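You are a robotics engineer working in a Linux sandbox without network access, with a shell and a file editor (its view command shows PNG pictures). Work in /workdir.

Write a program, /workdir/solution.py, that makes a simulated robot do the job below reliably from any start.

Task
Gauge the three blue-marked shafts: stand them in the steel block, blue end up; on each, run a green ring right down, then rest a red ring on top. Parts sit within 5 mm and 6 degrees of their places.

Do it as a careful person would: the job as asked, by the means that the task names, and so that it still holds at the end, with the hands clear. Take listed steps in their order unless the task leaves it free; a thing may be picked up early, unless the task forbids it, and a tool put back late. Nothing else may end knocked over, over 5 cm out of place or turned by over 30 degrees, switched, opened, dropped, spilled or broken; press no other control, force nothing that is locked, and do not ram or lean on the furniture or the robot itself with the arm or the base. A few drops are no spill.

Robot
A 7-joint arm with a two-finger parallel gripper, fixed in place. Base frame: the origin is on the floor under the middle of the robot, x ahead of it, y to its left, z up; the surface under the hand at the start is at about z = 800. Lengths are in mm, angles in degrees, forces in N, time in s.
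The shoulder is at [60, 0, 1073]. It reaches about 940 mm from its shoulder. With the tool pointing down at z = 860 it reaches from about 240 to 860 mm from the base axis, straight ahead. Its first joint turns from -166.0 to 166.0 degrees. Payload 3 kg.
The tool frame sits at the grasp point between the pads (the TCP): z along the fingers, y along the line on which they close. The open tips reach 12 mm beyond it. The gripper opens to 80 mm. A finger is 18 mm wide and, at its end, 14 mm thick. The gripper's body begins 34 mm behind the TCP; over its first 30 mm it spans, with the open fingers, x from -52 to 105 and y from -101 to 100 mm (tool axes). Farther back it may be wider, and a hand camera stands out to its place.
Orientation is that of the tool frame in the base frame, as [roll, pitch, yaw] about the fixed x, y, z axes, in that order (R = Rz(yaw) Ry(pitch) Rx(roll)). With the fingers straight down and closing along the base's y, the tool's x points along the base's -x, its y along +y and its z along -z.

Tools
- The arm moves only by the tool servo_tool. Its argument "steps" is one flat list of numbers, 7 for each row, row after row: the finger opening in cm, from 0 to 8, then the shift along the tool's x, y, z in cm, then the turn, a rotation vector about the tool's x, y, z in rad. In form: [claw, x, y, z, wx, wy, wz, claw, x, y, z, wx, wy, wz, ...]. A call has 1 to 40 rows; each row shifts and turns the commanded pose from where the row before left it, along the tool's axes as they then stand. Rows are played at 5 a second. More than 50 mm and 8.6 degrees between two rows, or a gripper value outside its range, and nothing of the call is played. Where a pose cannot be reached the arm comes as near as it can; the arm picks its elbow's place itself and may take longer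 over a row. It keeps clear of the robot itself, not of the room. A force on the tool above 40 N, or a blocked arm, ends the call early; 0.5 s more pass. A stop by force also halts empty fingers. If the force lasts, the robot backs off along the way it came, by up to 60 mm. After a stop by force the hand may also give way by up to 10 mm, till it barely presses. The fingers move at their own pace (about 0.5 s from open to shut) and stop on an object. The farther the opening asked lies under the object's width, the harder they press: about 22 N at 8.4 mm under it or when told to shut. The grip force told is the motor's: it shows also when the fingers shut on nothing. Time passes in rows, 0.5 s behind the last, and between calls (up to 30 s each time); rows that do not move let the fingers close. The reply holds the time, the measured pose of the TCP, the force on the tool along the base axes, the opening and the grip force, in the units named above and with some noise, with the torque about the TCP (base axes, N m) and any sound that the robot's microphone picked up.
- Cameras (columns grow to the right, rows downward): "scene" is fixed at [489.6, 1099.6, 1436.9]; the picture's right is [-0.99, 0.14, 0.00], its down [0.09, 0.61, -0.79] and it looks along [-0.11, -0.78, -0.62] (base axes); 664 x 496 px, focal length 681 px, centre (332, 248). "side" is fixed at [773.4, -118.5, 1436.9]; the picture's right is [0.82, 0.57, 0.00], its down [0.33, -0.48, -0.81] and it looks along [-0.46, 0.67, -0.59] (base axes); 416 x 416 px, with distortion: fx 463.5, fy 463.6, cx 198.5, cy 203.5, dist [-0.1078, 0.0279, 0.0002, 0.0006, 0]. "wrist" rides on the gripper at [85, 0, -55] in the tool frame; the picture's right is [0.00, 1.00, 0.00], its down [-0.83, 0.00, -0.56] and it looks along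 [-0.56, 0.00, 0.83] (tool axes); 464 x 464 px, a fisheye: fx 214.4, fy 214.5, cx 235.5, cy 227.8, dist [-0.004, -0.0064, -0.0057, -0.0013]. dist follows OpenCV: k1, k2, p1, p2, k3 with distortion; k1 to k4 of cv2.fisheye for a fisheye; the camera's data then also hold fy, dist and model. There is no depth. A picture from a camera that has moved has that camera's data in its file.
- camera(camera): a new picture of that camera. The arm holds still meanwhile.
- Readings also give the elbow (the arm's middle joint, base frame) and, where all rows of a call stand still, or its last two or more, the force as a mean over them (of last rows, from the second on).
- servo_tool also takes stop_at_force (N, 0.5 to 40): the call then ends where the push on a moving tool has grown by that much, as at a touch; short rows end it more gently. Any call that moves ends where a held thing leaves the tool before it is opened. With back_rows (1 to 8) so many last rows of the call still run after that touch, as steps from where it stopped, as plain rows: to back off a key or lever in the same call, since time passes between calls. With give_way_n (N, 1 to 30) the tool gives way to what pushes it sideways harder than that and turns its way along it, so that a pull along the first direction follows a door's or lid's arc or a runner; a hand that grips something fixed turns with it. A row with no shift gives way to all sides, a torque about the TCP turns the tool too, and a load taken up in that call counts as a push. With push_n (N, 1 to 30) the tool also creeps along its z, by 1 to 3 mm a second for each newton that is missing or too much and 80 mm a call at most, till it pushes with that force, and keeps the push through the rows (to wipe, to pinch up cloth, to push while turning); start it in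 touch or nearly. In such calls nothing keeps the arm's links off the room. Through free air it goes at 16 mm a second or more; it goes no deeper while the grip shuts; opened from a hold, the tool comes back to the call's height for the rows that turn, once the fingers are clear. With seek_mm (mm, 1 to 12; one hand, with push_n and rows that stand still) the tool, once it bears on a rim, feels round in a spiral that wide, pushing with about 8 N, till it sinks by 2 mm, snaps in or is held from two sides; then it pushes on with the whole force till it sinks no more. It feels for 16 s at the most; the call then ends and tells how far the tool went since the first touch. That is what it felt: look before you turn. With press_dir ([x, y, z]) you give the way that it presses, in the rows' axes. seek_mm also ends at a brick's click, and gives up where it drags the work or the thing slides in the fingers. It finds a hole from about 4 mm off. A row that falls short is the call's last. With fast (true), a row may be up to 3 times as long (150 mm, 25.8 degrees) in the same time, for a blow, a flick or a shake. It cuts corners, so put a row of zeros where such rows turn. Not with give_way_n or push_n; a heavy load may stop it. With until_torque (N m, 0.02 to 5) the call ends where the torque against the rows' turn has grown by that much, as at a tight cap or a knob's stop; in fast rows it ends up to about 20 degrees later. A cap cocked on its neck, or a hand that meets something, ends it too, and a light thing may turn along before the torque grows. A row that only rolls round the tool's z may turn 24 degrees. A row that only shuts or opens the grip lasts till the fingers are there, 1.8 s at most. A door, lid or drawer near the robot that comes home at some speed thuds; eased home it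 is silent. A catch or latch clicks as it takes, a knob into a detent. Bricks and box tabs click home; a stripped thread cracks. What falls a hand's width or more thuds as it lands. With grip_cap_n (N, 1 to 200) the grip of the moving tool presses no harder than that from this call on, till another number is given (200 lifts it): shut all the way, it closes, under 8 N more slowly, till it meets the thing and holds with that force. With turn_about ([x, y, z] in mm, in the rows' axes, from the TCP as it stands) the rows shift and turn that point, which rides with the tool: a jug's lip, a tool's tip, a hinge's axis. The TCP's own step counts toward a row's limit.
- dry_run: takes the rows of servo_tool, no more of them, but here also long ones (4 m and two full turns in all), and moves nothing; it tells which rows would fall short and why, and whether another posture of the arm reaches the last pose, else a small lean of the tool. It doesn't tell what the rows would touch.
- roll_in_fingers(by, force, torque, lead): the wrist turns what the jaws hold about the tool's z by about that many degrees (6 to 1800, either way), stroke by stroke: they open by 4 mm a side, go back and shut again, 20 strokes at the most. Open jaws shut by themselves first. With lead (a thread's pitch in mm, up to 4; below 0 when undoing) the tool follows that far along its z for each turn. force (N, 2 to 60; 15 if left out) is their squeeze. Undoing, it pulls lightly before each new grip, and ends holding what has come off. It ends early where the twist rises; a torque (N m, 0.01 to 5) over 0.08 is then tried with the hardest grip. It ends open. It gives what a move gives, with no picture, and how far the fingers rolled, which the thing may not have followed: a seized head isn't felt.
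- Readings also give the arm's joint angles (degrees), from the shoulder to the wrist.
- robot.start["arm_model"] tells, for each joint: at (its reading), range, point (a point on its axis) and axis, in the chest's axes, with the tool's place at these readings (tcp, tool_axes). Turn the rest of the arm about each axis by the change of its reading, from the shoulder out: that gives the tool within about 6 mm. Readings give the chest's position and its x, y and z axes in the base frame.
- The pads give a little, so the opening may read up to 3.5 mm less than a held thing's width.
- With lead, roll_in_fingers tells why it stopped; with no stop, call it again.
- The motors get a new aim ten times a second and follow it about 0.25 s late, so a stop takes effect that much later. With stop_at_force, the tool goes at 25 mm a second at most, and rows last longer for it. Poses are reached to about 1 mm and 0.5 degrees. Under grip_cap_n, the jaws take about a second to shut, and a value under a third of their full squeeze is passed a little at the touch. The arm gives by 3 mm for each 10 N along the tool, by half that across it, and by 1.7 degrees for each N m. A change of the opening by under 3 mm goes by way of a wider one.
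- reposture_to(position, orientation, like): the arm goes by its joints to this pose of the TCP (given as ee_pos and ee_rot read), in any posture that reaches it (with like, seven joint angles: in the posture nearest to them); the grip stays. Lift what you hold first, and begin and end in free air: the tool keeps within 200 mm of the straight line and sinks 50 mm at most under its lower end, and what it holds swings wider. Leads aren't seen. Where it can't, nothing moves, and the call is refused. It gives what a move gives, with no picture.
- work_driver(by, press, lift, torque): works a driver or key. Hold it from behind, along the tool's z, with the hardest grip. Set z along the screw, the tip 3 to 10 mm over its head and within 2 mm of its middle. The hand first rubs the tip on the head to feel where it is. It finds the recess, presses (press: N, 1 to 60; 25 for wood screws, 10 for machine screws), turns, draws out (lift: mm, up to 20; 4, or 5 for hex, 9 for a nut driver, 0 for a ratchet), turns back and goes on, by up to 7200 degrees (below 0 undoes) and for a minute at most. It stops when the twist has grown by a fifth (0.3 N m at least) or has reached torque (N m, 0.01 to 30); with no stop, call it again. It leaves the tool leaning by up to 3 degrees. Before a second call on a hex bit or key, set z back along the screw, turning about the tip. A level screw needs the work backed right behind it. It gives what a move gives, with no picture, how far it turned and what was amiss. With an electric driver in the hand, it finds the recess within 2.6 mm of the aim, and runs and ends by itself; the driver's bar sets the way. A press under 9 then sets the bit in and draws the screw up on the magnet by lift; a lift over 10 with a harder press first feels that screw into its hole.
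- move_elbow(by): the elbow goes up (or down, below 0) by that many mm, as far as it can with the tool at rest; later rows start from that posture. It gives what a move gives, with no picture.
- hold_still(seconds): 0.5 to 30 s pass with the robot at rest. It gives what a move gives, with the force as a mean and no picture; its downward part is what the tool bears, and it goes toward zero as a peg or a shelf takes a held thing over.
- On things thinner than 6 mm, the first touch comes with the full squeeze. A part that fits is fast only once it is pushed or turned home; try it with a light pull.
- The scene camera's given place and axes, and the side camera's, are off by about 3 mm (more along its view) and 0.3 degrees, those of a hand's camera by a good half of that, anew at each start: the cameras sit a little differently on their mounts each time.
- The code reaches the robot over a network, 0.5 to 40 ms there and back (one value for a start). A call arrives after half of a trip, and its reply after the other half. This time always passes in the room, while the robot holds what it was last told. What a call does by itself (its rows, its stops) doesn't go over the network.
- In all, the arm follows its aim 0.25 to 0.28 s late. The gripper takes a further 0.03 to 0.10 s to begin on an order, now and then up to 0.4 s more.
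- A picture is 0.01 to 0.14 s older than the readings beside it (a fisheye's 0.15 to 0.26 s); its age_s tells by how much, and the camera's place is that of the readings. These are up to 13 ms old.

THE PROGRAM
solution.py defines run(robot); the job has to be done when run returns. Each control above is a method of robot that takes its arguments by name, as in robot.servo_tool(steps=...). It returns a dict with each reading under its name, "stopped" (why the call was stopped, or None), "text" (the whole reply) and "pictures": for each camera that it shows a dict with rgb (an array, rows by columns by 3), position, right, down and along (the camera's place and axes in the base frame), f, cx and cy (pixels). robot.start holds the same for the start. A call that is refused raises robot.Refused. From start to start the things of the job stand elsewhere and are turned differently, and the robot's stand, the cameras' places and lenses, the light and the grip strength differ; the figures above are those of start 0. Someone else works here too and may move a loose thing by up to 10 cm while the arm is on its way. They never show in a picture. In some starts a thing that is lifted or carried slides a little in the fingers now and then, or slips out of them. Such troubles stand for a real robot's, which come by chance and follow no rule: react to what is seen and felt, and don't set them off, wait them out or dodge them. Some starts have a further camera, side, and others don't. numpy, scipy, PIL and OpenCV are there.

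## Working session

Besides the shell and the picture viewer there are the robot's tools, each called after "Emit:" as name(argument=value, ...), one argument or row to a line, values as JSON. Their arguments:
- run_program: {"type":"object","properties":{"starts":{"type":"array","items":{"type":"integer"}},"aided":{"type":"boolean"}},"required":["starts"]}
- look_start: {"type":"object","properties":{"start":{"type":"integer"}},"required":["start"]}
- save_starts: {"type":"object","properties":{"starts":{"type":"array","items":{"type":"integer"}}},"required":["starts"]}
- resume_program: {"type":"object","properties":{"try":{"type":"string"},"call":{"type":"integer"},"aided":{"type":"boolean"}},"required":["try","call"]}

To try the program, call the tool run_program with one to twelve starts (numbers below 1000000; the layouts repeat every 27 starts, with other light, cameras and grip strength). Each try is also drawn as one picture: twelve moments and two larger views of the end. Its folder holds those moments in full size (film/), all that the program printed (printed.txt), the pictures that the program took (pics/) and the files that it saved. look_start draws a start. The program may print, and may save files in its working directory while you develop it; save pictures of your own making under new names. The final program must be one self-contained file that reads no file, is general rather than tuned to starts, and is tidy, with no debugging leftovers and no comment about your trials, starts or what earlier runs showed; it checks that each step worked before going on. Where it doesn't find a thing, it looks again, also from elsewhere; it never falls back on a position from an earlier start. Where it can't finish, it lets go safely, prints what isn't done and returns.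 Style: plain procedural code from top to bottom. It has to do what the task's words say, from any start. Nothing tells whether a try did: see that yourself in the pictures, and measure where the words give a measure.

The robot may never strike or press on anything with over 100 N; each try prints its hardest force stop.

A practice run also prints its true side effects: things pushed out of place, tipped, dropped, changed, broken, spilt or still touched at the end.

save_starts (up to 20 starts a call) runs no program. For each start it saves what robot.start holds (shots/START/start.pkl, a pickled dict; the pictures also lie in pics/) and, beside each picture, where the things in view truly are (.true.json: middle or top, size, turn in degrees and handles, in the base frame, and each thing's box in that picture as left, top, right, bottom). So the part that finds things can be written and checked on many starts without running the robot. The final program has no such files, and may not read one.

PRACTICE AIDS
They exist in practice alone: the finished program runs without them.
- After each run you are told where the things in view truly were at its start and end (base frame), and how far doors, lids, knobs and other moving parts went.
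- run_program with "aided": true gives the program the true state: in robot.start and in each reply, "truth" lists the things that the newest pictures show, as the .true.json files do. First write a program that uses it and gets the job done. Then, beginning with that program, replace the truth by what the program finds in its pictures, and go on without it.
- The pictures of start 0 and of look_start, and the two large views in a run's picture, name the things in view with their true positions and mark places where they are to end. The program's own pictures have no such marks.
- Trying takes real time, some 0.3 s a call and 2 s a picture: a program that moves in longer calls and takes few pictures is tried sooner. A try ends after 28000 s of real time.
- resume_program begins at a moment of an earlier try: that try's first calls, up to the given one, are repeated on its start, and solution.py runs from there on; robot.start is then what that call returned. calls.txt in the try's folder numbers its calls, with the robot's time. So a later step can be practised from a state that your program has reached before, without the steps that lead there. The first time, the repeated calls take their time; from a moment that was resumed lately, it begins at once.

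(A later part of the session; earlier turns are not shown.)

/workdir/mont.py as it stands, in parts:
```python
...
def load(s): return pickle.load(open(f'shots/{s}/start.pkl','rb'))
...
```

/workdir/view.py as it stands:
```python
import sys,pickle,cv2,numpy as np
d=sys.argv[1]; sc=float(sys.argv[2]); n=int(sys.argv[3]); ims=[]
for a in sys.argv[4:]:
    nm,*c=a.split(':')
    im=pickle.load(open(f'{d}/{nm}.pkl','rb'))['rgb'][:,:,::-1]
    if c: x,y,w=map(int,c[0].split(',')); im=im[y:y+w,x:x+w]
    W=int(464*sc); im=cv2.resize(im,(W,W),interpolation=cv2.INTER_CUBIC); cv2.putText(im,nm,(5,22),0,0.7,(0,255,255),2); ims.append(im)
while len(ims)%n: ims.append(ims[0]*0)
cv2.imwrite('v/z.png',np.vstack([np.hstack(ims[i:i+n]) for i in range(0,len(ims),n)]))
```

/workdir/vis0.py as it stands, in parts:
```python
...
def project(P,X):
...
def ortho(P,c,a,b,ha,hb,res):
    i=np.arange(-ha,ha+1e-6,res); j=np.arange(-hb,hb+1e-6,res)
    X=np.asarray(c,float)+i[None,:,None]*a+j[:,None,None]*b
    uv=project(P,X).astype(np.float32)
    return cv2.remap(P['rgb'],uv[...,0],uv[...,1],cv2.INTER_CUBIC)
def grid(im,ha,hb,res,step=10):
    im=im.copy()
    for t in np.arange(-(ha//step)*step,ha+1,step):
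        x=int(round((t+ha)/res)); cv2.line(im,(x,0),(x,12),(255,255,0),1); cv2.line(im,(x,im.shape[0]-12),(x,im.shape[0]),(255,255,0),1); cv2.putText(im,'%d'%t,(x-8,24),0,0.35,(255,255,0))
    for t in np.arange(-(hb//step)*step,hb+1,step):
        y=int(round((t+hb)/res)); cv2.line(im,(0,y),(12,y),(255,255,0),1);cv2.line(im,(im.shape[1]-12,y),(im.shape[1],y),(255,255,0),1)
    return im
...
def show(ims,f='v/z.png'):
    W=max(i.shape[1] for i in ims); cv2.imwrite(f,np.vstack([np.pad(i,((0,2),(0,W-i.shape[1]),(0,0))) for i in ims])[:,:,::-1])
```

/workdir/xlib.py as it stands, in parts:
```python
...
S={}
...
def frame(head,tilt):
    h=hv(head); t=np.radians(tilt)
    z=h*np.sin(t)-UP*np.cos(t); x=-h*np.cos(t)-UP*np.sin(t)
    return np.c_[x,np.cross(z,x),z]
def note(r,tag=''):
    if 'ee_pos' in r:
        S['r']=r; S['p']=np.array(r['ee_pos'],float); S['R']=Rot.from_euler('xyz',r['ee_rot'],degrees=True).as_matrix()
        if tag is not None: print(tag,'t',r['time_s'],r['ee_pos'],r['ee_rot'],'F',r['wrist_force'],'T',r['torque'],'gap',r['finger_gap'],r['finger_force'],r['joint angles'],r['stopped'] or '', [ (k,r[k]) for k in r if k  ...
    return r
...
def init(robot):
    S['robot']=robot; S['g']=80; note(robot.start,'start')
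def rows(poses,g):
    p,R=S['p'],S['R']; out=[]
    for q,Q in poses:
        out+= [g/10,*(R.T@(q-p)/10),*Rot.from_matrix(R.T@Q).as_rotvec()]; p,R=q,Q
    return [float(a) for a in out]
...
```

Emit:
run_program(
  starts=[2],
  aided=true,
)

```text
start 2: the program ran to its end; ended at 73 s after 65 calls; force stops 0; side effects: none; picture: runs/005_start2/film.png
truly, at the start (base frame, mm): blue-marked shaft middle [376.0, 444.0, 821.0], turned -41.0 degrees; blue-marked shaft middle [404.0, 473.0, 821.0], turned -41.0 degrees; blue-marked shaft middle [431.0, 502.0, 821.0], turned -41.0 degrees; green ring gauge middle [325.0, 682.0, 805.0], turned -108.0 degrees; green ring gauge middle [297.0, 593.0, 805.0], turned -133.0 degrees; green ring gauge middle [398.0, 633.0, 805.0], turned -65.0 degrees; red ring gauge middle [611.0, 335.0, 805.0], turned -84.0 degrees; red ring gauge middle [645.0, 384.0, 805.0], turned 115.0 degrees; red ring gauge middle [639.0, 263.0, 805.0], turned -123.0 degrees; long shaft rest middle [404.0, 473.0, 811.0], turned -41.0 degrees; gauge block middle [515.0, 543.0, 819.0], turned -45.0 degrees
truly, at the end (base frame, mm): blue-marked shaft middle [376.0, 444.0, 821.0], turned -41.0 degrees; blue-marked shaft middle [404.0, 473.0, 821.0], turned -41.0 degrees; blue-marked shaft middle [514.0, 543.0, 933.0], turned 51.0 degrees; green ring gauge middle [325.0, 682.0, 805.0], turned -108.0 degrees; green ring gauge middle [514.0, 543.0, 843.0], turned -128.0 degrees; green ring gauge middle [398.0, 633.0, 805.0], turned -65.0 degrees; red ring gauge middle [514.0, 543.0, 1051.0], turned -89.0 degrees; red ring gauge middle [645.0, 384.0, 805.0], turned 115.0 degrees; red ring gauge middle [639.0, 263.0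, 805.0], turned -123.0 degrees; gauge block middle [515.0, 543.0, 819.0], turned -45.0 degrees; long shaft rest middle [404.0, 473.0, 811.0], turned -41.0 degrees; reject crate middle [572.0, 729.0, 837.0], turned -45.0 degrees; idle roller middle [765.0, 468.0, 850.0], turned to 0.0 degrees (shut 0.0, open 360.0); driven roller middle [784.0, 487.0, 850.0], turned to 0.0 degrees (shut 0.0, open 360.0); power key of the roller stand middle [744.0, 447.0, 821.0], slid to -0.0 (shut 0.0, open 2.0); notched comb middle [284.0, 741.0, 811.0], turned -45.0 degrees
truly, parts that move: power key of the roller stand slides from 0 (shut) to 2 (open) mm: -0 at the start, -0 to -0 on the way, -0 at the end; right bench drawer slides from 0 (shut) to 340 (open) mm: 0 at the start, 0 to 0 on the way, 0 at the end; idle roller turns from 0 (shut) to 360 (open) degrees: 0 at the start, 0 to 0 on the way, 0 at the end; driven roller turns from 0 (shut) to 360 (open) degrees: 0 at the start, 0 to 0 on the way, 0 at the end
[515.7, 544.2, 1061.9] [179.9, 0.0, -134.8] F [-0.1, -0.2, 0.8] T [0.01, 0.01, 0.0] gap 30.1 25.0 [62.0, 31.2, -16.2, 76.8, 8.8, 73.1, 0.2] stopped in row 6: the force on the tool changed by as much as was asked; the commanded pose now lies on the row's line, as far along as the tool got [('stopped in row 6', "the force on the tool changed by as much as was asked; the commanded pose now lies on the row's line, as far along as the tool got")]
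hold t 69.5 [515.7, 544.3, 1061.9] [179.9, 0.0, -134.8] F [1.1, -0.3, 0.2] T [0.03, -0.01, -0.02] gap 30.1 24.4 [62.0, 31.2, -16.2, 76.8, 8.8, 73.2, 0.2]  [('mean force', [-0.04, -0.23, -0.26])]
open t 70.5 [515.7, 544.3, 1061.8] [179.9, 0.0, -134.8] F [0.1, -0.2, 0.1] T [0.01, 0.0, 0.03] gap 50.3 0.0 [62.0, 31.2, -16.2, 76.8, 8.8, 73.1, 0.2]  [('mean force', [0.01, 0.13, 0.36])]
hold t 72.0 [515.7, 544.3, 1061.9] [179.9, 0.0, -134.8] F [-0.6, 0.6, 0.2] T [-0.01, -0.01, -0.02] gap 50.3 0.0 [62.0, 31.2, -16.2, 76.8, 8.8, 73.1, 0.2]  [('mean force', [-0.03, -0.07, 0.07])]
 t 73.0 [517.9, 544.4, 1132.0] [-179.9, 0.0, -134.8] F [0.9, -0.8, -0.3] T [0.02, 0.0, -0.01] gap 50.3 0.0 [60.5, 31.4, -15.7, 66.1, 8.0, 83.5, 0.9]  []
[{'name': 'blue-marked shaft', 'centre': [376.0, 444.0, 821.0], 'size': [250.0, 10.0, 10.0], 'yaw': -41.0, 'tilt': 15, 'foot_top_z': [815.0, 827.0]}, {'name': 'blue-marked shaft', 'centre': [404.0, 473.0, 821.0], 'size': [250.0, 10.0, 10.0], 'yaw': -41.0, 'tilt': 10, 'foot_top_z': [815.0, 827.0]}, {'name': 'blue-marked shaft', 'centre': [514.0, 543.0, 933.0], 'size': [250.0, 10.0, 10.0], 'yaw': 51.0, 'tilt': 90, 'foot_top_z': [808.0, 1058.0]}, {'name': 'green ring gauge', 'centre': [325.0, 682.0, 805.0], 'size': [32.0, 32.0, 10.0], 'yaw': -108.0, 'tilt': 0, 'foot_top_z': [800.0, 810.0]}, {'name': 'green ring gauge', 'centre': [514.0, 543.0, 843.0], 'size': [32.0, 32.0, 10.0], 'yaw': -128.0, 'tilt': 0, 'foot_top_z': [838.0, 848.0]}, {'name': 'green ring gauge', 'centre': [398.0, 633.0, 805.0], 'size': [32.0, 32.0, 10.0], 'yaw': -65.0, 'tilt': 0, 'foot_top_z': [800.0, 810.0]}, {'name': 'red ring gauge', 'centre': [514.0, 543.0, 1051.0], 'size': [32.0, 32.0, 10.0], 'yaw': -89.0, 'tilt': 0, 'foot_top_z': [1045.0, 1056.0]}, {'name': 'red ring gauge', 'centre':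 [645.0, 384.0, 805.0], 'size': [32.0, 32.0, 10.0], 'yaw': 115.0, 'tilt': 0, 'foot_top_z': [800.0, 810.0]}, {'name': 'red ring gauge', 'centre': [639.0, 263.0, 805.0], 'size': [32.0, 32.0, 10.0], 'yaw': -123.0, 'tilt': 0, 'foot_top_z': [800.0, 810.0]}]
```

```bash
cd /workdir; grep -v "^\[{" runs/005_start2/printed.txt | cut -c1-250 | sed 's/the force on the tool changed.*//' ; python3 view.py runs/005_start2 0.9 4 b0 b1 c0 c1 c3 c4 c5 c6 d3 d4 d5 d6
```

```text
start t 0.0 [440.3, 203.6, 1068.2] [-180.0, 0.0, 180.0] F [-0.5, 0.2, 0.2] T [0.01, -0.01, 0.04] gap 79.9 0.1 [26.4, -19.8, 1.6, 140.2, 0.6, 59.6, 27.6]  []
 t 4.9 [430.3, 501.8, 901.4] [-180.0, -36.0, -41.0] F [-0.7, -0.3, 0.8] T [0.0, -0.01, 0.03] gap 26.3 0.1 [46.4, 31.8, 18.3, 102.2, -48.9, 67.7, -48.3]  []
hold t 5.9 [430.4, 501.9, 901.1] [179.9, -36.0, -41.0] F [0.0, -0.7, 0.3] T [-0.03, -0.02, 0.0] gap 26.3 0.1 [46.4, 31.9, 18.2, 102.1, -48.9, 67.8, -48.3]  [('mean force', [0.25, -0.26, -0.13])]
hold t 7.0 [430.4, 501.9, 901.1] [179.9, -36.0, -41.0] F [0.2, 0.2, -0.4] T [0.0, 0.02, -0.02] gap 26.3 0.1 [46.4, 31.9, 18.2, 102.1, -48.9, 67.8, -48.3]  [('mean force', [0.0, -0.11, -0.15])]
taken
x+.5 t 8.2 [430.4, 501.9, 901.0] [179.9, -36.0, -41.0] F [0.4, 0.1, 0.5] T [0.0, 0.0, 0.0] gap 26.3 0.0 [46.4, 31.9, 18.3, 102.1, -48.9, 67.8, -48.3]  [('mean force', [0.29, -0.34, -0.1])]
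x+.5 t 9.3 [430.4, 501.9, 901.0] [179.9, -36.0, -41.0] F [0.1, -0.4, 0.1] T [-0.01, -0.01, -0.02] gap 26.3 0.1 [46.4, 31.9, 18.3, 102.1, -48.9, 67.8, -48.3]  [('mean force', [0.22, -0.28, 0.01])]
x-1 t 10.5 [430.4, 501.9, 901.0] [179.9, -36.0, -41.0] F [0.1, -0.1, 0.1] T [-0.01, -0.03, 0.0] gap 26.3 0.1 [46.4, 31.9, 18.3, 102.1, -48.9, 67.8, -48.3]  [('mean force', [0.25, -0.45, -0.11])]
z-.5 t 11.7 [429.2, 501.9, 900.2] [179.9, -36.0, -41.0] F [-1.2, -0.6, -0.2] T [-0.01, -0.01, 0.01] gap 26.3 0.2 [46.5, 31.9, 18.3, 102.2, -48.9, 67.7, -48.2]  [('mean force', [-0.05, 0.14, 0.09])]
0 t 12.8 [429.3, 501.9, 900.2] [179.9, -36.0, -41.0] F [0.1, -0.3, -0.3] T [0.03, -0.01, 0.01] gap 26.3 0.2 [46.5, 31.9, 18.3, 102.2, -48.9, 67.7, -48.2]  [('mean force', [0.14, -0.01, 0.28])]
 t 14.2 [431.8, 499.8, 847.1] [179.9, -36.0, -41.0] F [-0.9, 0.7, -0.5] T [0.0, -0.02, -0.01] gap 26.3 0.0 [47.1, 37.3, 16.7, 101.7, -51.8, 64.2, -44.7]  [('mean force', [0.33, 0.2, -0.51])]
down t 15.5 [430.7, 502.2, 821.8] [179.9, -36.0, -41.0] F [0.6, -0.1, -0.1] T [-0.01, 0.06, -0.01] gap 26.3 0.1 [47.8, 40.3, 16.0, 100.5, -53.0, 63.0, -43.1]  [('mean force', [-0.34, 0.17, -0.09])]
close t 16.5 [430.7, 502.2, 821.8] [179.9, -35.9, -41.0] F [0.3, 1.3, -0.2] T [-0.01, -0.01, 0.02] gap 9.4 25.8 [47.8, 40.3, 16.0, 100.5, -53.0, 62.9, -43.2]  [('mean force', [0.33, 0.28, 0.27])]
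lift t 18.7 [430.6, 502.4, 1010.8] [-180.0, -35.8, -41.0] F [-0.6, -0.7, -1.2] T [0.0, -0.02, 0.03] gap 9.4 26.1 [45.4, 22.8, 20.5, 99.6, -43.7, 75.9, -56.3]  []
erect t 23.6 [470.3, 502.1, 1019.8] [-179.6, 54.3, -134.5] F [0.0, 1.0, -1.4] T [0.0, 0.02, 0.0] gap 9.4 26.4 [106.2, 32.2, -69.1, 128.4, -46.2, -28.7, 65.0]  [('mean force', [0.36, -0.5, -0.37])]
fine t 25.1 [515.2, 541.9, 966.9] [179.9, 53.8, -135.1] F [-0.5, 0.0, -0.8] T [0.01, 0.03, 0.0] gap 9.4 25.9 [89.4, 41.6, -53.9, 115.2, -43.7, -28.8, 66.6]  [('mean force', [0.25, 0.47, -1.67])]
fine t 26.3 [515.0, 543.9, 967.5] [179.9, 53.8, -135.1] F [0.1, -0.3, -0.3] T [0.0, 0.02, 0.0] gap 9.4 25.6 [89.2, 41.5, -53.6, 114.8, -43.9, -28.4, 66.7]  [('mean force', [-0.09, 0.02, -1.37])]
insert t 27.6 [515.2, 544.1, 963.5] [179.8, 53.8, -135.1] F [-1.0, 0.1, -1.6] T [0.01, 0.05, -0.02] gap 9.4 26.2 [89.1, 42.1, -53.4, 114.8, -43.2, -28.8, 66.3] stopped in row 4: 
hold t 28.7 [515.2, 544.1, 963.4] [179.8, 53.8, -135.1] F [0.4, -0.1, -1.1] T [-0.01, 0.03, -0.02] gap 9.4 26.2 [89.1, 42.1, -53.4, 114.8, -43.1, -28.8, 66.3]  [('mean force', [-0.22, 0.04, 0.22])]
open t 29.6 [515.0, 544.2, 963.4] [-180.0, 54.0, -135.0] F [-0.3, 0.2, 0.1] T [-0.01, -0.02, -0.01] gap 29.6 0.2 [89.5, 42.4, -53.8, 115.0, -42.4, -29.1, 66.0]  [('mean force', [0.11, 0.01, 0.17])]
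 t 30.9 [477.7, 512.1, 1014.4] [-179.9, 54.0, -134.9] F [-0.3, 0.4, -0.4] T [-0.01, 0.02, 0.03] gap 29.6 0.1 [101.0, 30.8, -62.7, 126.6, -43.2, -26.5, 60.9]  []
 t 32.2 [476.5, 508.9, 1112.8] [-179.9, 54.0, -135.0] F [0.1, 0.8, 1.1] T [-0.01, 0.0, -0.01] gap 29.6 0.1 [93.4, 8.4, -51.3, 125.0, -51.7, -7.5, 55.3]  []
 t 34.5 [299.4, 593.0, 1001.0] [180.0, 0.1, -135.0] F [0.6, -0.5, -0.5] T [-0.03, 0.02, -0.02] gap 49.6 0.1 [78.3, 19.7, -11.4, 103.0, 4.5, 57.6, 20.2]  []
 t 36.2 [296.4, 588.9, 843.8] [179.9, 0.2, -134.9] F [0.1, -0.7, -0.8] T [-0.02, -0.01, 0.0] gap 49.6 0.1 [77.6, 32.9, -10.0, 108.2, 8.5, 39.4, 17.6]  [('mean force', [0.33, 0.76, -0.37])]
 t 37.8 [298.0, 596.3, 815.0] [-180.0, 0.0, -134.9] F [0.1, 0.4, -0.3] T [0.02, 0.0, 0.0] gap 49.6 0.0 [76.9, 37.2, -9.1, 105.7, 8.9, 37.8, 17.5]  [('mean force', [-0.17, 0.2, -0.2])]
close t 38.8 [298.0, 596.3, 815.2] [-180.0, 0.0, -134.9] F [-0.9, -0.1, 0.5] T [0.0, 0.03, 0.05] gap 31.3 26.1 [76.9, 37.2, -9.1, 105.7, 8.9, 37.8, 17.5]  [('mean force', [0.12, 0.1, 0.08])]
 t 40.8 [294.9, 593.7, 1088.8] [-179.9, -0.2, -135.0] F [0.8, 0.3, -1.2] T [-0.01, -0.02, -0.03] gap 31.3 26.6 [76.5, 15.5, -9.2, 95.5, 2.6, 69.4, 21.7]  []
 t 43.0 [517.4, 545.6, 1090.6] [-179.9, -0.1, -134.9] F [-0.6, -0.7, -0.7] T [0.03, 0.0, -0.02] gap 31.3 25.7 [61.0, 31.3, -15.4, 72.3, 8.0, 77.6, 0.9]  [('mean force', [0.62, -0.15, 0.03])]
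fine t 44.2 [515.0, 542.7, 1069.5] [-179.9, -0.2, -134.9] F [-0.3, 0.2, -1.4] T [0.0, 0.01, 0.01] gap 31.3 25.8 [61.2, 30.7, -15.2, 76.3, 7.9, 74.2, 0.8]  [('mean force', [0.0, 0.08, -0.96])]
fine t 45.4 [515.2, 542.4, 1070.5] [179.8, 0.1, -134.9] F [-0.3, 0.4, -0.9] T [-0.02, 0.01, -0.02] gap 31.3 26.1 [61.1, 30.4, -15.1, 76.7, 8.1, 73.7, 0.7]  [('mean force', [-0.05, 0.01, -0.73])]
thread t 47.2 [516.1, 544.0, 1061.0] [179.8, 0.1, -134.9] F [0.6, 0.1, -0.3] T [0.0, 0.0, 0.03] gap 31.3 25.9 [62.8, 31.2, -17.4, 77.2, 9.6, 72.8, -0.1] stopped in row 6: 
hold t 48.3 [516.1, 544.1, 1061.0] [179.7, 0.1, -134.9] F [-0.5, -0.2, -0.5] T [0.0, -0.01, -0.03] gap 31.3 26.0 [62.8, 31.2, -17.4, 77.2, 9.6, 72.8, -0.1]  [('mean force', [-0.17, 0.19, 0.01])]
open t 49.3 [516.1, 543.7, 1061.0] [179.8, 0.1, -135.2] F [-0.2, -0.1, -0.2] T [0.01, -0.02, 0.0] gap 50.4 0.0 [62.8, 31.2, -17.4, 77.3, 9.6, 72.8, 0.2]  [('mean force', [0.04, 0.03, -0.03]), ('heard', 'thud')]
time_s: 49.3
ee_pos: [516.1, 543.7, 1061.0]
ee_rot: [179.8, 0.1, -135.2]
wrist_force: [-0.2, -0.1, -0.2]
mean force: [0.04, 0.03, -0.03]
torque: [0.01, -0.02, 0.0]
finger_gap: 50.4
finger_force: 0.0
joint angles: [62.8, 31.2, -17.4, 77.3, 9.6, 72.8, 0.2]
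elbow: [188.4, 193.3, 1303.6]
joints allow a turn about the tool's z of: [130.0, -220.0]
chest position: [0.0, -0.1, 1073.0]
chest axes: [[1.0, 0.0, 0.0], [0.0, 1.0, 0.0], [0.0, 0.0, 1.0]]
heard: thud
hold t 51.8 [516.1, 543.7, 1061.0] [179.7, 0.1, -135.2] F [0.9, -0.6, -0.2] T [0.01, 0.02, -0.04] gap 50.4 0.0 [62.8, 31.2, -17.4, 77.3, 9.6, 72.8, 0.2]  [('mean force', [-0.11, 0.11, 0.0])]
 t 52.9 [516.8, 542.6, 1132.7] [179.8, 0.2, -135.2] F [0.0, 1.2, 0.1] T [0.01, -0.02, 0.0] gap 50.4 0.0 [61.4, 30.8, -16.9, 67.1, 8.8, 83.0, 0.9]  []
 t 54.7 [608.6, 335.6, 1087.9] [179.9, -0.1, -135.0] F [-0.4, -0.7, 0.1] T [-0.02, 0.0, 0.01] gap 50.4 0.1 [52.7, 17.6, -24.4, 94.4, 7.7, 69.8, -18.3]  []
 t 57.0 [614.0, 332.8, 846.7] [-179.9, -0.2, -135.1] F [-0.2, -1.0, -0.6] T [-0.04, 0.03, 0.04] gap 50.4 0.1 [48.5, 35.6, -18.9, 104.7, 16.1, 42.5, -24.0]  [('mean force', [-0.1, 0.12, -0.59])]
 t 58.6 [610.8, 336.9, 812.7] [-179.9, -0.2, -135.1] F [0.2, -0.7, 0.2] T [-0.01, 0.02, 0.02] gap 50.4 0.1 [47.8, 39.2, -17.3, 104.3, 17.1, 39.3, -24.1]  [('mean force', [-0.22, 0.15, -0.17])]
close t 60.1 [610.8, 337.4, 812.9] [179.8, 0.1, -135.1] F [0.1, -0.9, -0.4] T [-0.03, -0.03, -0.03] gap 30.8 25.7 [47.5, 39.1, -17.0, 104.4, 17.4, 39.1, -24.4]  [('mean force', [-0.08, -0.02, 0.16])]
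 t 62.1 [609.2, 335.4, 1090.0] [179.8, 0.0, -135.1] F [0.5, 0.8, -1.8] T [0.02, 0.0, 0.0] gap 30.4 24.9 [50.9, 17.2, -22.4, 94.2, 7.1, 69.9, -17.9]  []
 t 64.3 [513.0, 540.4, 1088.4] [179.9, 0.1, -134.8] F [-0.3, 0.2, -0.7] T [-0.04, 0.01, 0.03] gap 30.2 24.7 [62.4, 29.7, -16.9, 75.4, 8.7, 76.0, 0.3]  [('mean force', [-0.31, 0.74, -0.44])]
fine t 65.5 [514.0, 542.8, 1069.9] [179.9, 0.0, -135.3] F [0.0, -0.7, 0.1] T [-0.03, -0.03, -0.04] gap 30.1 24.7 [62.3, 30.6, -16.6, 76.6, 8.8, 74.0, 0.8]  [('mean force', [-0.03, 0.31, -0.72])]
fine t 66.7 [515.2, 544.3, 1070.7] [179.9, 0.0, -134.8] F [0.5, -0.1, -0.3] T [0.03, -0.02, -0.03] gap 30.1 24.3 [62.2, 30.9, -16.5, 76.0, 8.8, 74.3, 0.3]  [('mean force', [0.08, 0.1, -0.73])]
thread t 68.4 [515.7, 544.2, 1061.9] [179.9, 0.0, -134.8] F [-0.1, -0.2, 0.8] T [0.01, 0.01, 0.0] gap 30.1 25.0 [62.0, 31.2, -16.2, 76.8, 8.8, 73.1, 0.2] stopped in row 6: 
hold t 69.5 [515.7, 544.3, 1061.9] [179.9, 0.0, -134.8] F [1.1, -0.3, 0.2] T [0.03, -0.01, -0.02] gap 30.1 24.4 [62.0, 31.2, -16.2, 76.8, 8.8, 73.2, 0.2]  [('mean force', [-0.04, -0.23, -0.26])]
open t 70.5 [515.7, 544.3, 1061.8] [179.9, 0.0, -134.8] F [0.1, -0.2, 0.1] T [0.01, 0.0, 0.03] gap 50.3 0.0 [62.0, 31.2, -16.2, 76.8, 8.8, 73.1, 0.2]  [('mean force', [0.01, 0.13, 0.36])]
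hold t 72.0 [515.7, 544.3, 1061.9] [179.9, 0.0, -134.8] F [-0.6, 0.6, 0.2] T [-0.01, -0.01, -0.02] gap 50.3 0.0 [62.0, 31.2, -16.2, 76.8, 8.8, 73.1, 0.2]  [('mean force', [-0.03, -0.07, 0.07])]
 t 73.0 [517.9, 544.4, 1132.0] [-179.9, 0.0, -134.8] F [0.9, -0.8, -0.3] T [0.02, 0.0, -0.01] gap 50.3 0.0 [60.5, 31.4, -15.7, 66.1, 8.0, 83.5, 0.9]  []
```

View /workdir/v/z.png

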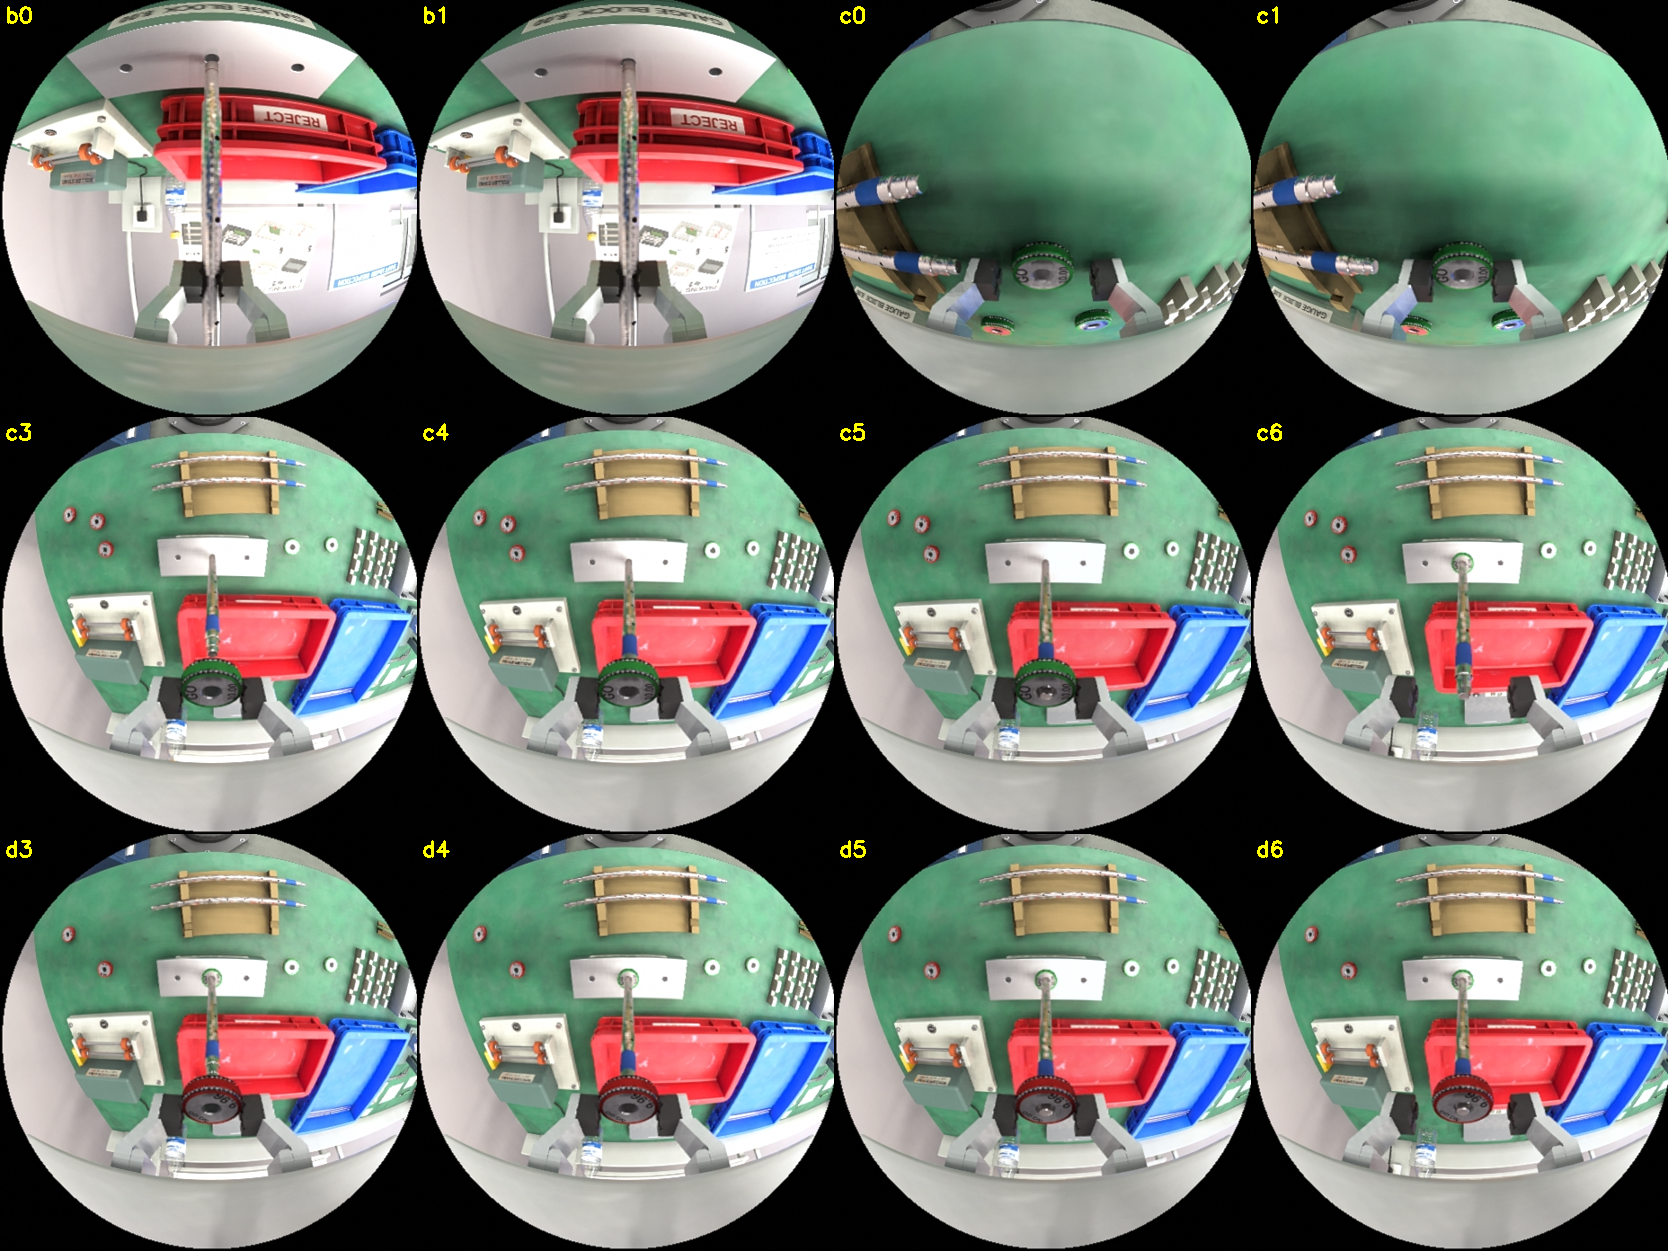

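```bash
cd /workdir; cat > e3.py <<'E'
def run(robot):
    init(robot)
    C={'p':S['p'].copy(),'R':S['R'].copy()}
    def mv(p,R=None,v=40,hold=0,tag='',**kw):
        R=C['R'] if R is None else R; p=np.array(p,float)
        rv=Rot.from_matrix(C['R'].T@R).as_rotvec()
        n=int(max(1,np.ceil(np.linalg.norm(p-C['p'])/v),np.ceil(np.degrees(np.linalg.norm(rv))/7)))
        poses=[(C['p']+(p-C['p'])*k/n,C['R']@Rot.from_rotvec(rv*k/n).as_matrix()) for k in range(1,n+1)]+[(p,R)]*hold
        d=p-C['p']
        S['p'],S['R']=C['p'],C['R']
        r=note(robot.servo_tool(steps=rows(poses,80),**kw),None); C['p'],C['R']=p,R
        print(tag,'t %.1f'%r['time_s'],'d',d,'err',S['p']-p,np.degrees(Rot.from_matrix(S['R']@R.T).as_rotvec()),r['stopped'] or '')
    mv([515,543,1000],frame(45,0),hold=2)
    for k in range(2): mv(C['p'],hold=4,tag='still')
    for k in range(8): mv(C['p']+[0.4,0,0],tag='small')
    for k in range(6): mv(C['p']+[0,-0.4,0],tag='small')
    for k in range(4): mv(C['p']+[0,0,-3],tag='3mm')
    for k in range(2): mv(C['p']+[0,0,-20],v=3,tag='slow')
    for k in range(2): mv(C['p']+[0,0,-20],v=3,tag='slowF',stop_at_force=5)
    for k in range(2):
        mv([515,543,1090],tag='up',hold=2); mv([515,543,1000],tag='dn',hold=2); mv([300,590,1000],tag='left',hold=2);mv([300,590,860],tag='dn',hold=2); mv([515,543,1000],tag='back',hold=2)
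    for k in range(3):
        mv([515,543,1030],tag='up'); mv([515,543,1000],v=10,tag='dn10')
E
cat xlib.py e3.py > solution.py
```

```text
(no output)
```

Emit:
run_program(
  starts=[2],
)

```text
start 2: the program ran to its end; ended at 52 s after 41 calls; force stops 0; side effects: none; picture: runs/006_start2/film.png
truly, at the start (base frame, mm): blue-marked shaft middle [376.0, 444.0, 821.0], turned -41.0 degrees; blue-marked shaft middle [404.0, 473.0, 821.0], turned -41.0 degrees; blue-marked shaft middle [431.0, 502.0, 821.0], turned -41.0 degrees; green ring gauge middle [325.0, 682.0, 805.0], turned -108.0 degrees; green ring gauge middle [297.0, 593.0, 805.0], turned -133.0 degrees; green ring gauge middle [398.0, 633.0, 805.0], turned -65.0 degrees; red ring gauge middle [611.0, 335.0, 805.0], turned -84.0 degrees; red ring gauge middle [645.0, 384.0, 805.0], turned 115.0 degrees; red ring gauge middle [639.0, 263.0, 805.0], turned -123.0 degrees; long shaft rest middle [404.0, 473.0, 811.0], turned -41.0 degrees; gauge block middle [515.0, 543.0, 819.0], turned -45.0 degrees
truly, at the end (base frame, mm): blue-marked shaft middle [376.0, 444.0, 821.0], turned -41.0 degrees; blue-marked shaft middle [404.0, 473.0, 821.0], turned -41.0 degrees; blue-marked shaft middle [431.0, 502.0, 821.0], turned -41.0 degrees; green ring gauge middle [325.0, 682.0, 805.0], turned -108.0 degrees; green ring gauge middle [297.0, 593.0, 805.0], turned -133.0 degrees; green ring gauge middle [398.0, 633.0, 805.0], turned -65.0 degrees; red ring gauge middle [611.0, 335.0, 805.0], turned -84.0 degrees; red ring gauge middle [645.0, 384.0, 805.0], turned 115.0 degrees; red ring gauge middle [639.0, 263.0, 805.0], turned -123.0 degrees; gauge block middle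 [515.0, 543.0, 819.0], turned -45.0 degrees; long shaft rest middle [404.0, 473.0, 811.0], turned -41.0 degrees; reject crate middle [572.0, 729.0, 837.0], turned -45.0 degrees; idle roller middle [765.0, 468.0, 850.0], turned to 0.0 degrees (shut 0.0, open 360.0); power key of the roller stand middle [744.0, 447.0, 821.0], slid to -0.0 (shut 0.0, open 2.0); driven roller middle [784.0, 487.0, 850.0], turned to 0.0 degrees (shut 0.0, open 360.0); notched comb middle [284.0, 741.0, 811.0], turned -45.0 degrees
truly, parts that move: idle roller turns from 0 (shut) to 360 (open) degrees: 0 at the start, 0 to 0 on the way, 0 at the end; power key of the roller stand slides from 0 (shut) to 2 (open) mm: -0 at the start, -0 to -0 on the way, -0 at the end; driven roller turns from 0 (shut) to 360 (open) degrees: 0 at the start, 0 to 0 on the way, 0 at the end; right bench drawer slides from 0 (shut) to 340 (open) mm: 0 at the start, 0 to 0 on the way, 0 at the end
 7.4 d [0.4 0.  0. ] err [-0.5 -0.4 -0.4] [-0.  -0.   0.1] 
small t 8.2 d [0.4 0.  0. ] err [-0.9 -0.4 -0.4] [-0.  -0.   0.1] 
small t 9.0 d [0.4 0.  0. ] err [ 0.3 -0.5 -0.3] [-0.  -0.   0.1] 
small t 9.7 d [0.4 0.  0. ] err [-0.1 -0.4 -0.3] [-0.  -0.   0.1] 
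small t 10.5 d [0.4 0.  0. ] err [ 0.3 -0.3 -0.4] [-0.  -0.   0.1] 
small t 11.2 d [0.4 0.  0. ] err [ 0.  -0.2 -0.3] [-0.  -0.   0.1] 
small t 12.0 d [0.4 0.  0. ] err [-0.4 -0.3 -0.3] [-0.  -0.   0.1] 
small t 12.8 d [ 0.  -0.4  0. ] err [-0.3 -0.6  0. ] [-0.  -0.   0.1] 
small t 13.5 d [ 0.  -0.4  0. ] err [-0.3 -0.5  0.9] [-0.  -0.   0.1] 
small t 14.3 d [ 0.  -0.4  0. ] err [-0.3 -0.  -0.2] [-0.  -0.   0.1] 
small t 15.0 d [ 0.  -0.4  0. ] err [-0.1 -0.6 -0.2] [-0.  -0.   0.1] 
small t 15.8 d [ 0.  -0.4  0. ] err [-0.2 -0.1 -0.2] [-0.  -0.   0.1] 
small t 16.6 d [ 0.  -0.4  0. ] err [-0.2  0.2 -0.3] [-0.  -0.   0.1] 
3mm t 17.3 d [ 0.  0. -3.] err [-0.3  0.4 -0.6] [-0. -0.  0.] 
3mm t 18.1 d [ 0.  0. -3.] err [-0.2 -0.8 -1.6] [-0.  -0.   0.1] 
3mm t 18.8 d [ 0.  0. -3.] err [-0.3 -0.3 -0.5] [-0.  -0.   0.1] 
3mm t 19.6 d [ 0.  0. -3.] err [ 0.9 -0.2 -1.5] [-0.  -0.   0.1] 
slow t 21.6 d [  0.   0. -20.] err [-0.8 -0.2 -0.6] [-0.  -0.   0.1] 
slow t 23.5 d [  0.   0. -20.] err [ 0.3  0.4 -1.2] [-0.  -0.   0.1] 
slowF t 25.5 d [  0.   0. -20.] err [ 0.8  0.3 -1.8] [-0.  -0.   0.1] 
slowF t 27.4 d [  0.   0. -20.] err [ 0.  -0.1 -2.2] [-0.  -0.   0.1] 
up t 29.4 d [ -3.2   2.4 182. ] err [ 0.8  2.2 -0.7] [-0.  -0.   0.1] 
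dn t 31.0 d [  0.   0. -90.] err [ 2.  -0.2 -1.4] [0. 0. 0.] 
left t 33.1 d [-215.   47.    0.] err [2.7 0.4 0.1] [0.  0.  0.1] 
dn t 34.9 d [   0.    0. -140.] err [-0.7  0.2 -2. ] [0.  0.  0.1] 
back t 37.2 d [215. -47. 140.] err [ 1.9 -1.  -0.4] [0. 0. 0.] 
up t 38.8 d [ 0.  0. 90.] err [ 1.2  2.6 -0.4] [0.  0.  0.1] 
dn t 40.4 d [  0.   0. -90.] err [ 1.1  1.7 -0.6] [0.  0.  0.1] 
left t 42.5 d [-215.   47.    0.] err [-0.1 -1.4 -1.1] [0.  0.  0.1] 
dn t 44.3 d [   0.    0. -140.] err [ 0.1  0.1 -2.6] [0.  0.  0.1] 
back t 46.6 d [215. -47. 140.] err [ 2.1 -1.3 -2.2] [0. 0. 0.] 
up t 47.4 d [ 0.  0. 30.] err [-0.8 -0.4 -0.1] [-0.  -0.   0.1] 
dn10 t 48.6 d [  0.   0. -30.] err [-1.8 -0.3 -1.1] [-0.07 -0.07  0.1 ] 
up t 49.3 d [ 0.  0. 30.] err [-0.3 -1.1  0.2] [-0. -0.  0.] 
dn10 t 50.5 d [  0.   0. -30.] err [ 1.3  0.4 -2.2] [-0.07 -0.07  0.1 ] 
up t 51.2 d [ 0.  0. 30.] err [-0.6  1.1 -3.1] [0. 0. 0.] 
dn10 t 52.4 d [  0.   0. -30.] err [ 1.3  0.4 -2.8] [-0.07 -0.07  0.1 ]
```

```bash
cd /workdir; cat > e3.py <<'E'
def run(robot):
    init(robot)
    C={'p':S['p'].copy(),'R':S['R'].copy()}; log=[]
    def mv(p,R=None,v=40,hold=0,tag='',**kw):
        R=C['R'] if R is None else R; p=np.array(p,float)
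        rv=Rot.from_matrix(C['R'].T@R).as_rotvec()
        n=int(max(1,np.ceil(np.linalg.norm(p-C['p'])/v),np.ceil(np.degrees(np.linalg.norm(rv))/7)))
        poses=[(C['p']+(p-C['p'])*k/n,C['R']@Rot.from_rotvec(rv*k/n).as_matrix()) for k in range(1,n+1)]+[(p,R)]*hold
        d=p-C['p']
        S['p'],S['R']=C['p'],C['R']
        r=note(robot.servo_tool(steps=rows(poses,80),**kw),None); C['p'],C['R']=p,R
        log.append((tag,d,S['p']-p,np.degrees(Rot.from_matrix(S['R']@R.T).as_rotvec()),r['time_s']))
    mv([515,543,1000],frame(45,0),hold=2)
    rs=np.random.RandomState(0)
    for size in [0.3,0.6,1,1.5,2.5,5,10,30]:
        for k in range(10):
            d=rs.randn(3); d*=size/np.linalg.norm(d); 
            mv(C['p']+d,tag='s%g'%size); mv(C['p']-d,tag='s%g'%size)
    for k in range(8):
        mv(C['p']+[0,0,5],v=0.4,tag='slow5'); mv(C['p']-[0,0,5],v=0.4,tag='slow5')
    for a in [0.3,1,3,20]:
      for k in range(4):
        mv(C['p'],frame(45,a),tag='rot%g'%a); mv(C['p'],frame(45,0),tag='rot%g'%a)
    pickle.dump(log,open('log.pkl','wb'))
E
cat xlib.py e3.py > solution.py
```

```text
(no output)
```

Emit:
run_program(
  starts=[3],
  aided=true,
)

```text
start 3: the program ran to its end; ended at 198 s after 209 calls; force stops 0; side effects: none; picture: runs/007_start3/film.png
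truly, at the start (base frame, mm): blue-marked shaft middle [357.0, 449.0, 821.0], turned -40.0 degrees; blue-marked shaft middle [385.0, 478.0, 821.0], turned -40.0 degrees; blue-marked shaft middle [412.0, 507.0, 821.0], turned -40.0 degrees; green ring gauge middle [354.0, 666.0, 805.0], turned 143.0 degrees; green ring gauge middle [299.0, 644.0, 805.0], turned 131.0 degrees; green ring gauge middle [266.0, 699.0, 805.0], turned -107.0 degrees; red ring gauge middle [581.0, 473.0, 805.0], turned 105.0 degrees; red ring gauge middle [668.0, 429.0, 805.0], turned -85.0 degrees; red ring gauge middle [599.0, 325.0, 805.0], turned -63.0 degrees; stiff lot tag middle [95.0, 746.0, 834.0], turned -45.0 degrees; long shaft rest middle [385.0, 478.0, 811.0], turned -40.0 degrees; tag stand middle [95.0, 746.0, 810.0], turned -45.0 degrees; notched comb middle [249.0, 776.0, 811.0], turned -45.0 degrees; notched comb middle [215.0, 803.0, 811.0], turned -45.0 degrees; gauge block middle [479.0, 578.0, 819.0], turned -45.0 degrees; notched comb middle [188.0, 837.0, 811.0], turned -45.0 degrees
truly, at the end (base frame, mm): blue-marked shaft middle [357.0, 449.0, 821.0], turned -40.0 degrees; blue-marked shaft middle [385.0, 478.0, 821.0], turned -40.0 degrees; blue-marked shaft middle [412.0, 507.0, 821.0], turned -40.0 degrees; green ring gauge middle [354.0, 666.0, 805.0], turned 143.0 degrees; green ring gauge middle [299.0, 644.0, 805.0], turned 131.0 degrees; green ring gauge middle [266.0, 699.0, 805.0], turned -107.0 degrees; red ring gauge middle [581.0, 473.0, 805.0], turned 105.0 degrees; red ring gauge middle [668.0, 429.0, 805.0], turned -85.0 degrees; red ring gauge middle [599.0, 325.0, 805.0], turned -63.0 degrees; gauge block middle [479.0, 578.0, 819.0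], turned -45.0 degrees; long shaft rest middle [385.0, 478.0, 811.0], turned -40.0 degrees; idle roller middle [729.0, 503.0, 850.0], turned to 0.0 degrees (shut 0.0, open 360.0); power key of the roller stand middle [709.0, 482.0, 821.0], slid to -0.0 (shut 0.0, open 2.0); reject crate middle [537.0, 764.0, 837.0], turned -45.0 degrees; driven roller middle [748.0, 522.0, 850.0], turned to 0.0 degrees (shut 0.0, open 360.0); notched comb middle [249.0, 776.0, 811.0], turned -45.0 degrees
truly, parts that move: idle roller turns from 0 (shut) to 360 (open) degrees: 0 at the start, 0 to 0 on the way, 0 at the end; power key of the roller stand slides from 0 (shut) to 2 (open) mm: -0 at the start, -0 to -0 on the way, -0 at the end; driven roller turns from 0 (shut) to 360 (open) degrees: 0 at the start, 0 to 0 on the way, 0 at the end; digital scale tare button slides from 0 (shut) to 2 (open) mm: -0 at the start, -0 to -0 on the way, -0 at the end
start t 0.0 [177.4, 515.9, 1120.4] [-180.0, 0.0, 180.0] F [-0.5, -0.4, 0.0] T [-0.02, 0.0, -0.07] gap 80.3 0.0 [77.1, -5.1, 0.0, 117.1, 0.0, 68.0, 77.2]  []
```

```bash
cd /workdir; python3 - <<'E'
import pickle,numpy as np,glob
np.set_printoptions(suppress=True,precision=2,linewidth=200)
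log=pickle.load(open(glob.glob('runs/007*/log.pkl')[0],'rb'))
tags=list(dict.fromkeys(l[0] for l in log))
E=np.array([l[2] for l in log]); D=np.array([l[1] for l in log]); W=np.array([l[3] for l in log])
for t in tags[1:]:
    i=np.array([k for k,l in enumerate(log) if l[0]==t])
    print(t,'mean',E[i].mean(0),'sd',E[i].std(0),'sd of change',(E[i]-E[i-1]).std(0),'rot sd',W[i].std(0), 'moved',np.mean(np.linalg.norm(E[i]-E[i-1]+D[i],axis=1)>0.2))
for t in ['s0.6','s1']:
  for k,l in enumerate(log):
    if l[0]==t and k%20<13: print(t,D[k],'moved',E[k]-E[k-1]+D[k],'err',E[k])
E
```

```text
s0.3 mean [-0.17  0.16 -0.3 ] sd [0.1  0.11 0.12] sd of change [0.19 0.16 0.34] rot sd [0. 0. 0.] moved 0.1
s0.6 mean [-0.1   0.35 -0.2 ] sd [0.31 0.32 0.23] sd of change [0.39 0.39 0.35] rot sd [0. 0. 0.] moved 0.2
s1 mean [ 0.08  0.39 -0.37] sd [0.31 0.26 0.28] sd of change [0.47 0.4  0.4 ] rot sd [0. 0. 0.] moved 0.9
s1.5 mean [ 0.32  0.19 -0.19] sd [0.25 0.24 0.47] sd of change [0.43 0.36 0.52] rot sd [0. 0. 0.] moved 1.0
s2.5 mean [ 0.05  0.32 -0.13] sd [0.29 0.37 0.32] sd of change [0.41 0.49 0.54] rot sd [0. 0. 0.] moved 1.0
s5 mean [ 0.12  0.26 -0.16] sd [0.28 0.23 0.39] sd of change [0.38 0.32 0.54] rot sd [0. 0. 0.] moved 1.0
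s10 mean [ 0.09  0.18 -0.34] sd [0.29 0.44 0.45] sd of change [0.29 0.51 0.6 ] rot sd [0.02 0.02 0.03] moved 1.0
s30 mean [0.41 0.28 0.41] sd [0.43 0.44 0.59] sd of change [0.51 0.63 0.73] rot sd [0.06 0.05 0.04] moved 1.0
slow5 mean [-0.07  0.42 -0.13] sd [0.41 0.25 0.37] sd of change [0.5  0.4  0.49] rot sd [0. 0. 0.] moved 1.0
rot0.3 mean [ 0.28  0.53 -0.31] sd [0.19 0.22 0.12] sd of change [0.15 0.31 0.11] rot sd [0.1  0.17 0.05] moved 0.625
rot1 mean [-0.2   0.39 -0.11] sd [0.1  0.29 0.23] sd of change [0.19 0.33 0.32] rot sd [0.09 0.07 0.  ] moved 0.875
rot3 mean [-0.    0.41 -0.14] sd [0.21 0.18 0.5 ] sd of change [0.33 0.26 0.76] rot sd [0.13 0.06 0.  ] moved 1.0
rot20 mean [ 0.06  0.49 -0.09] sd [0.44 0.26 0.15] sd of change [0.42 0.36 0.27] rot sd [0.13 0.11 0.1 ] moved 1.0
s0.6 [ 0.1   0.23 -0.55] moved [0. 0. 0.] err [-0.2  -0.03  0.25]
s0.6 [-0.1  -0.23  0.55] moved [0. 0. 0.] err [-0.1  0.2 -0.3]
s0.6 [-0.59 -0.1   0.05] moved [0. 0. 0.] err [ 0.49  0.3  -0.35]
s0.6 [ 0.59  0.1  -0.05] moved [0. 0. 0.] err [-0.1  0.2 -0.3]
s0.6 [ 0.42  0.41 -0.13] moved [0. 0. 0.] err [-0.52 -0.21 -0.17]
s0.6 [-0.42 -0.41  0.13] moved [0. 0. 0.] err [-0.1  0.2 -0.3]
s0.6 [-0.1  -0.35 -0.48] moved [0. 0. 0.] err [0.   0.55 0.18]
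s0.6 [0.1  0.35 0.48] moved [0. 0. 0.] err [-0.1  0.2 -0.3]
s0.6 [-0.39  0.44 -0.12] moved [0. 0. 0.] err [ 0.29 -0.24 -0.18]
s0.6 [ 0.39 -0.44  0.12] moved [0. 0. 0.] err [-0.1  0.2 -0.3]
s0.6 [-0.17 -0.49  0.3 ] moved [0. 0. 0.] err [ 0.07  0.69 -0.6 ]
s0.6 [ 0.17  0.49 -0.3 ] moved [0. 0. 0.] err [-0.1  0.2 -0.3]
s0.6 [-0.23  0.48  0.28] moved [0. 0. 0.] err [ 0.   0.5 -0.4]
s1 [-0.6  -0.32 -0.73] moved [ 0.  -0.2 -1. ] err [ 0.6   0.62 -0.67]
s1 [0.6  0.32 0.73] moved [-0.2  0.1  1.1] err [-0.2  0.4 -0.3]
s1 [-0.97  0.1  -0.23] moved [-0.9  0.1 -0.1] err [-0.13  0.4  -0.17]
s1 [ 0.97 -0.1   0.23] moved [ 1.2  0.1 -0.1] err [ 0.1  0.6 -0.5]
s1 [-0.85  0.24 -0.47] moved [-0.1  0.   0.1] err [0.85 0.36 0.07]
s1 [ 0.85 -0.24  0.47] moved [0. 0. 0.] err [ 0.   0.6 -0.4]
s1 [0.07 0.98 0.17] moved [0.1 0.6 0.2] err [ 0.03  0.22 -0.37]
s1 [-0.07 -0.98 -0.17] moved [-0.1 -0.7 -0.1] err [ 0.   0.5 -0.3]
s1 [ 0.66 -0.71  0.23] moved [ 0.8 -1.2 -0.1] err [ 0.14  0.01 -0.63]
s1 [-0.66  0.71 -0.23] moved [-0.9  1.3  0. ] err [-0.1  0.6 -0.4]
s1 [-0.55 -0.7  -0.46] moved [-0.1 -1.3 -1.1] err [ 0.35 -0.   -1.04]
s1 [0.55 0.7  0.46] moved [0.2 1.3 1.1] err [ 0.   0.6 -0.4]
s1 [ 0.12  0.71 -0.7 ] moved [ 1.   0.3 -1.2] err [ 0.6 -0.1 -0.3]
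```

```bash
cd /workdir; python3 - <<'E'
from vis0 import *
import json,glob
from scipy.spatial.transform import Rotation as Rot
c=[]
for s in range(40):
    d=pickle.load(open(f'shots/{s}/start.pkl','rb'))
    R=Rot.from_euler('xyz',d['ee_rot'],degrees=True).as_matrix(); p=np.array(d['ee_pos'])
    for cam in ['scene','side']:
        if cam not in d['pictures']: print('no',cam,s); continue
        P=d['pictures'][cam]; v=R.T@(P['position']-p); uv=project(P,p-R[:,2]*110)
        if 0<uv[0]<P['rgb'].shape[1] and 0<uv[1]<P['rgb'].shape[0]: c.append((abs(v[1])/np.linalg.norm(v),s,cam,v,P,p,R))
    for f in glob.glob(f'shots/{s}/pics/*.true.json'):
        for t in json.load(open(f))['things']:
            if 'cabinet' in t['name'] and 'scene' in f: print(s,t)
c.sort(key=lambda a:-a[0]); ims=[]
for a,s,cam,v,P,p,R in c[:3]:
    print(a,s,cam,v)
    ims.append(grid(ortho(P,p-R[:,2]*60,R[:,0],R[:,2],120,90,0.4),120,90,0.4,20))
show([np.hstack(ims)])
E
```

```text
10 {'name': 'top tool cabinet drawer', 'centre': [431.0, -360.0, 841.0], 'handles': [[323.0, -252.0, 912.0]], 'moves': 'slides', 'axis': [-0.71, 0.71, 0.0], 'now': 0.0, 'shut_open': [0.0, 375.0], 'box': [339, 0, 520, 95]}
16 {'name': 'top tool cabinet drawer', 'centre': [431.0, -360.0, 841.0], 'handles': [[323.0, -252.0, 912.0]], 'moves': 'slides', 'axis': [-0.71, 0.71, 0.0], 'now': 0.0, 'shut_open': [0.0, 375.0], 'box': [73, 54, 144, 175]}
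28 {'name': 'top tool cabinet drawer', 'centre': [324.0, -254.0, 841.0], 'handles': [[216.0, -146.0, 912.0]], 'moves': 'slides', 'axis': [-0.71, 0.71, 0.0], 'now': 0.0, 'shut_open': [0.0, 375.0], 'box': [0, 99, 99, 218]}
0.9315956697632567 6 side [   6.7 -752.4 -293.5]
0.8783643694499895 28 side [-277.2  945.7 -433.6]
0.8738871056486117 19 side [-224.5 1156.5 -602.9]
```

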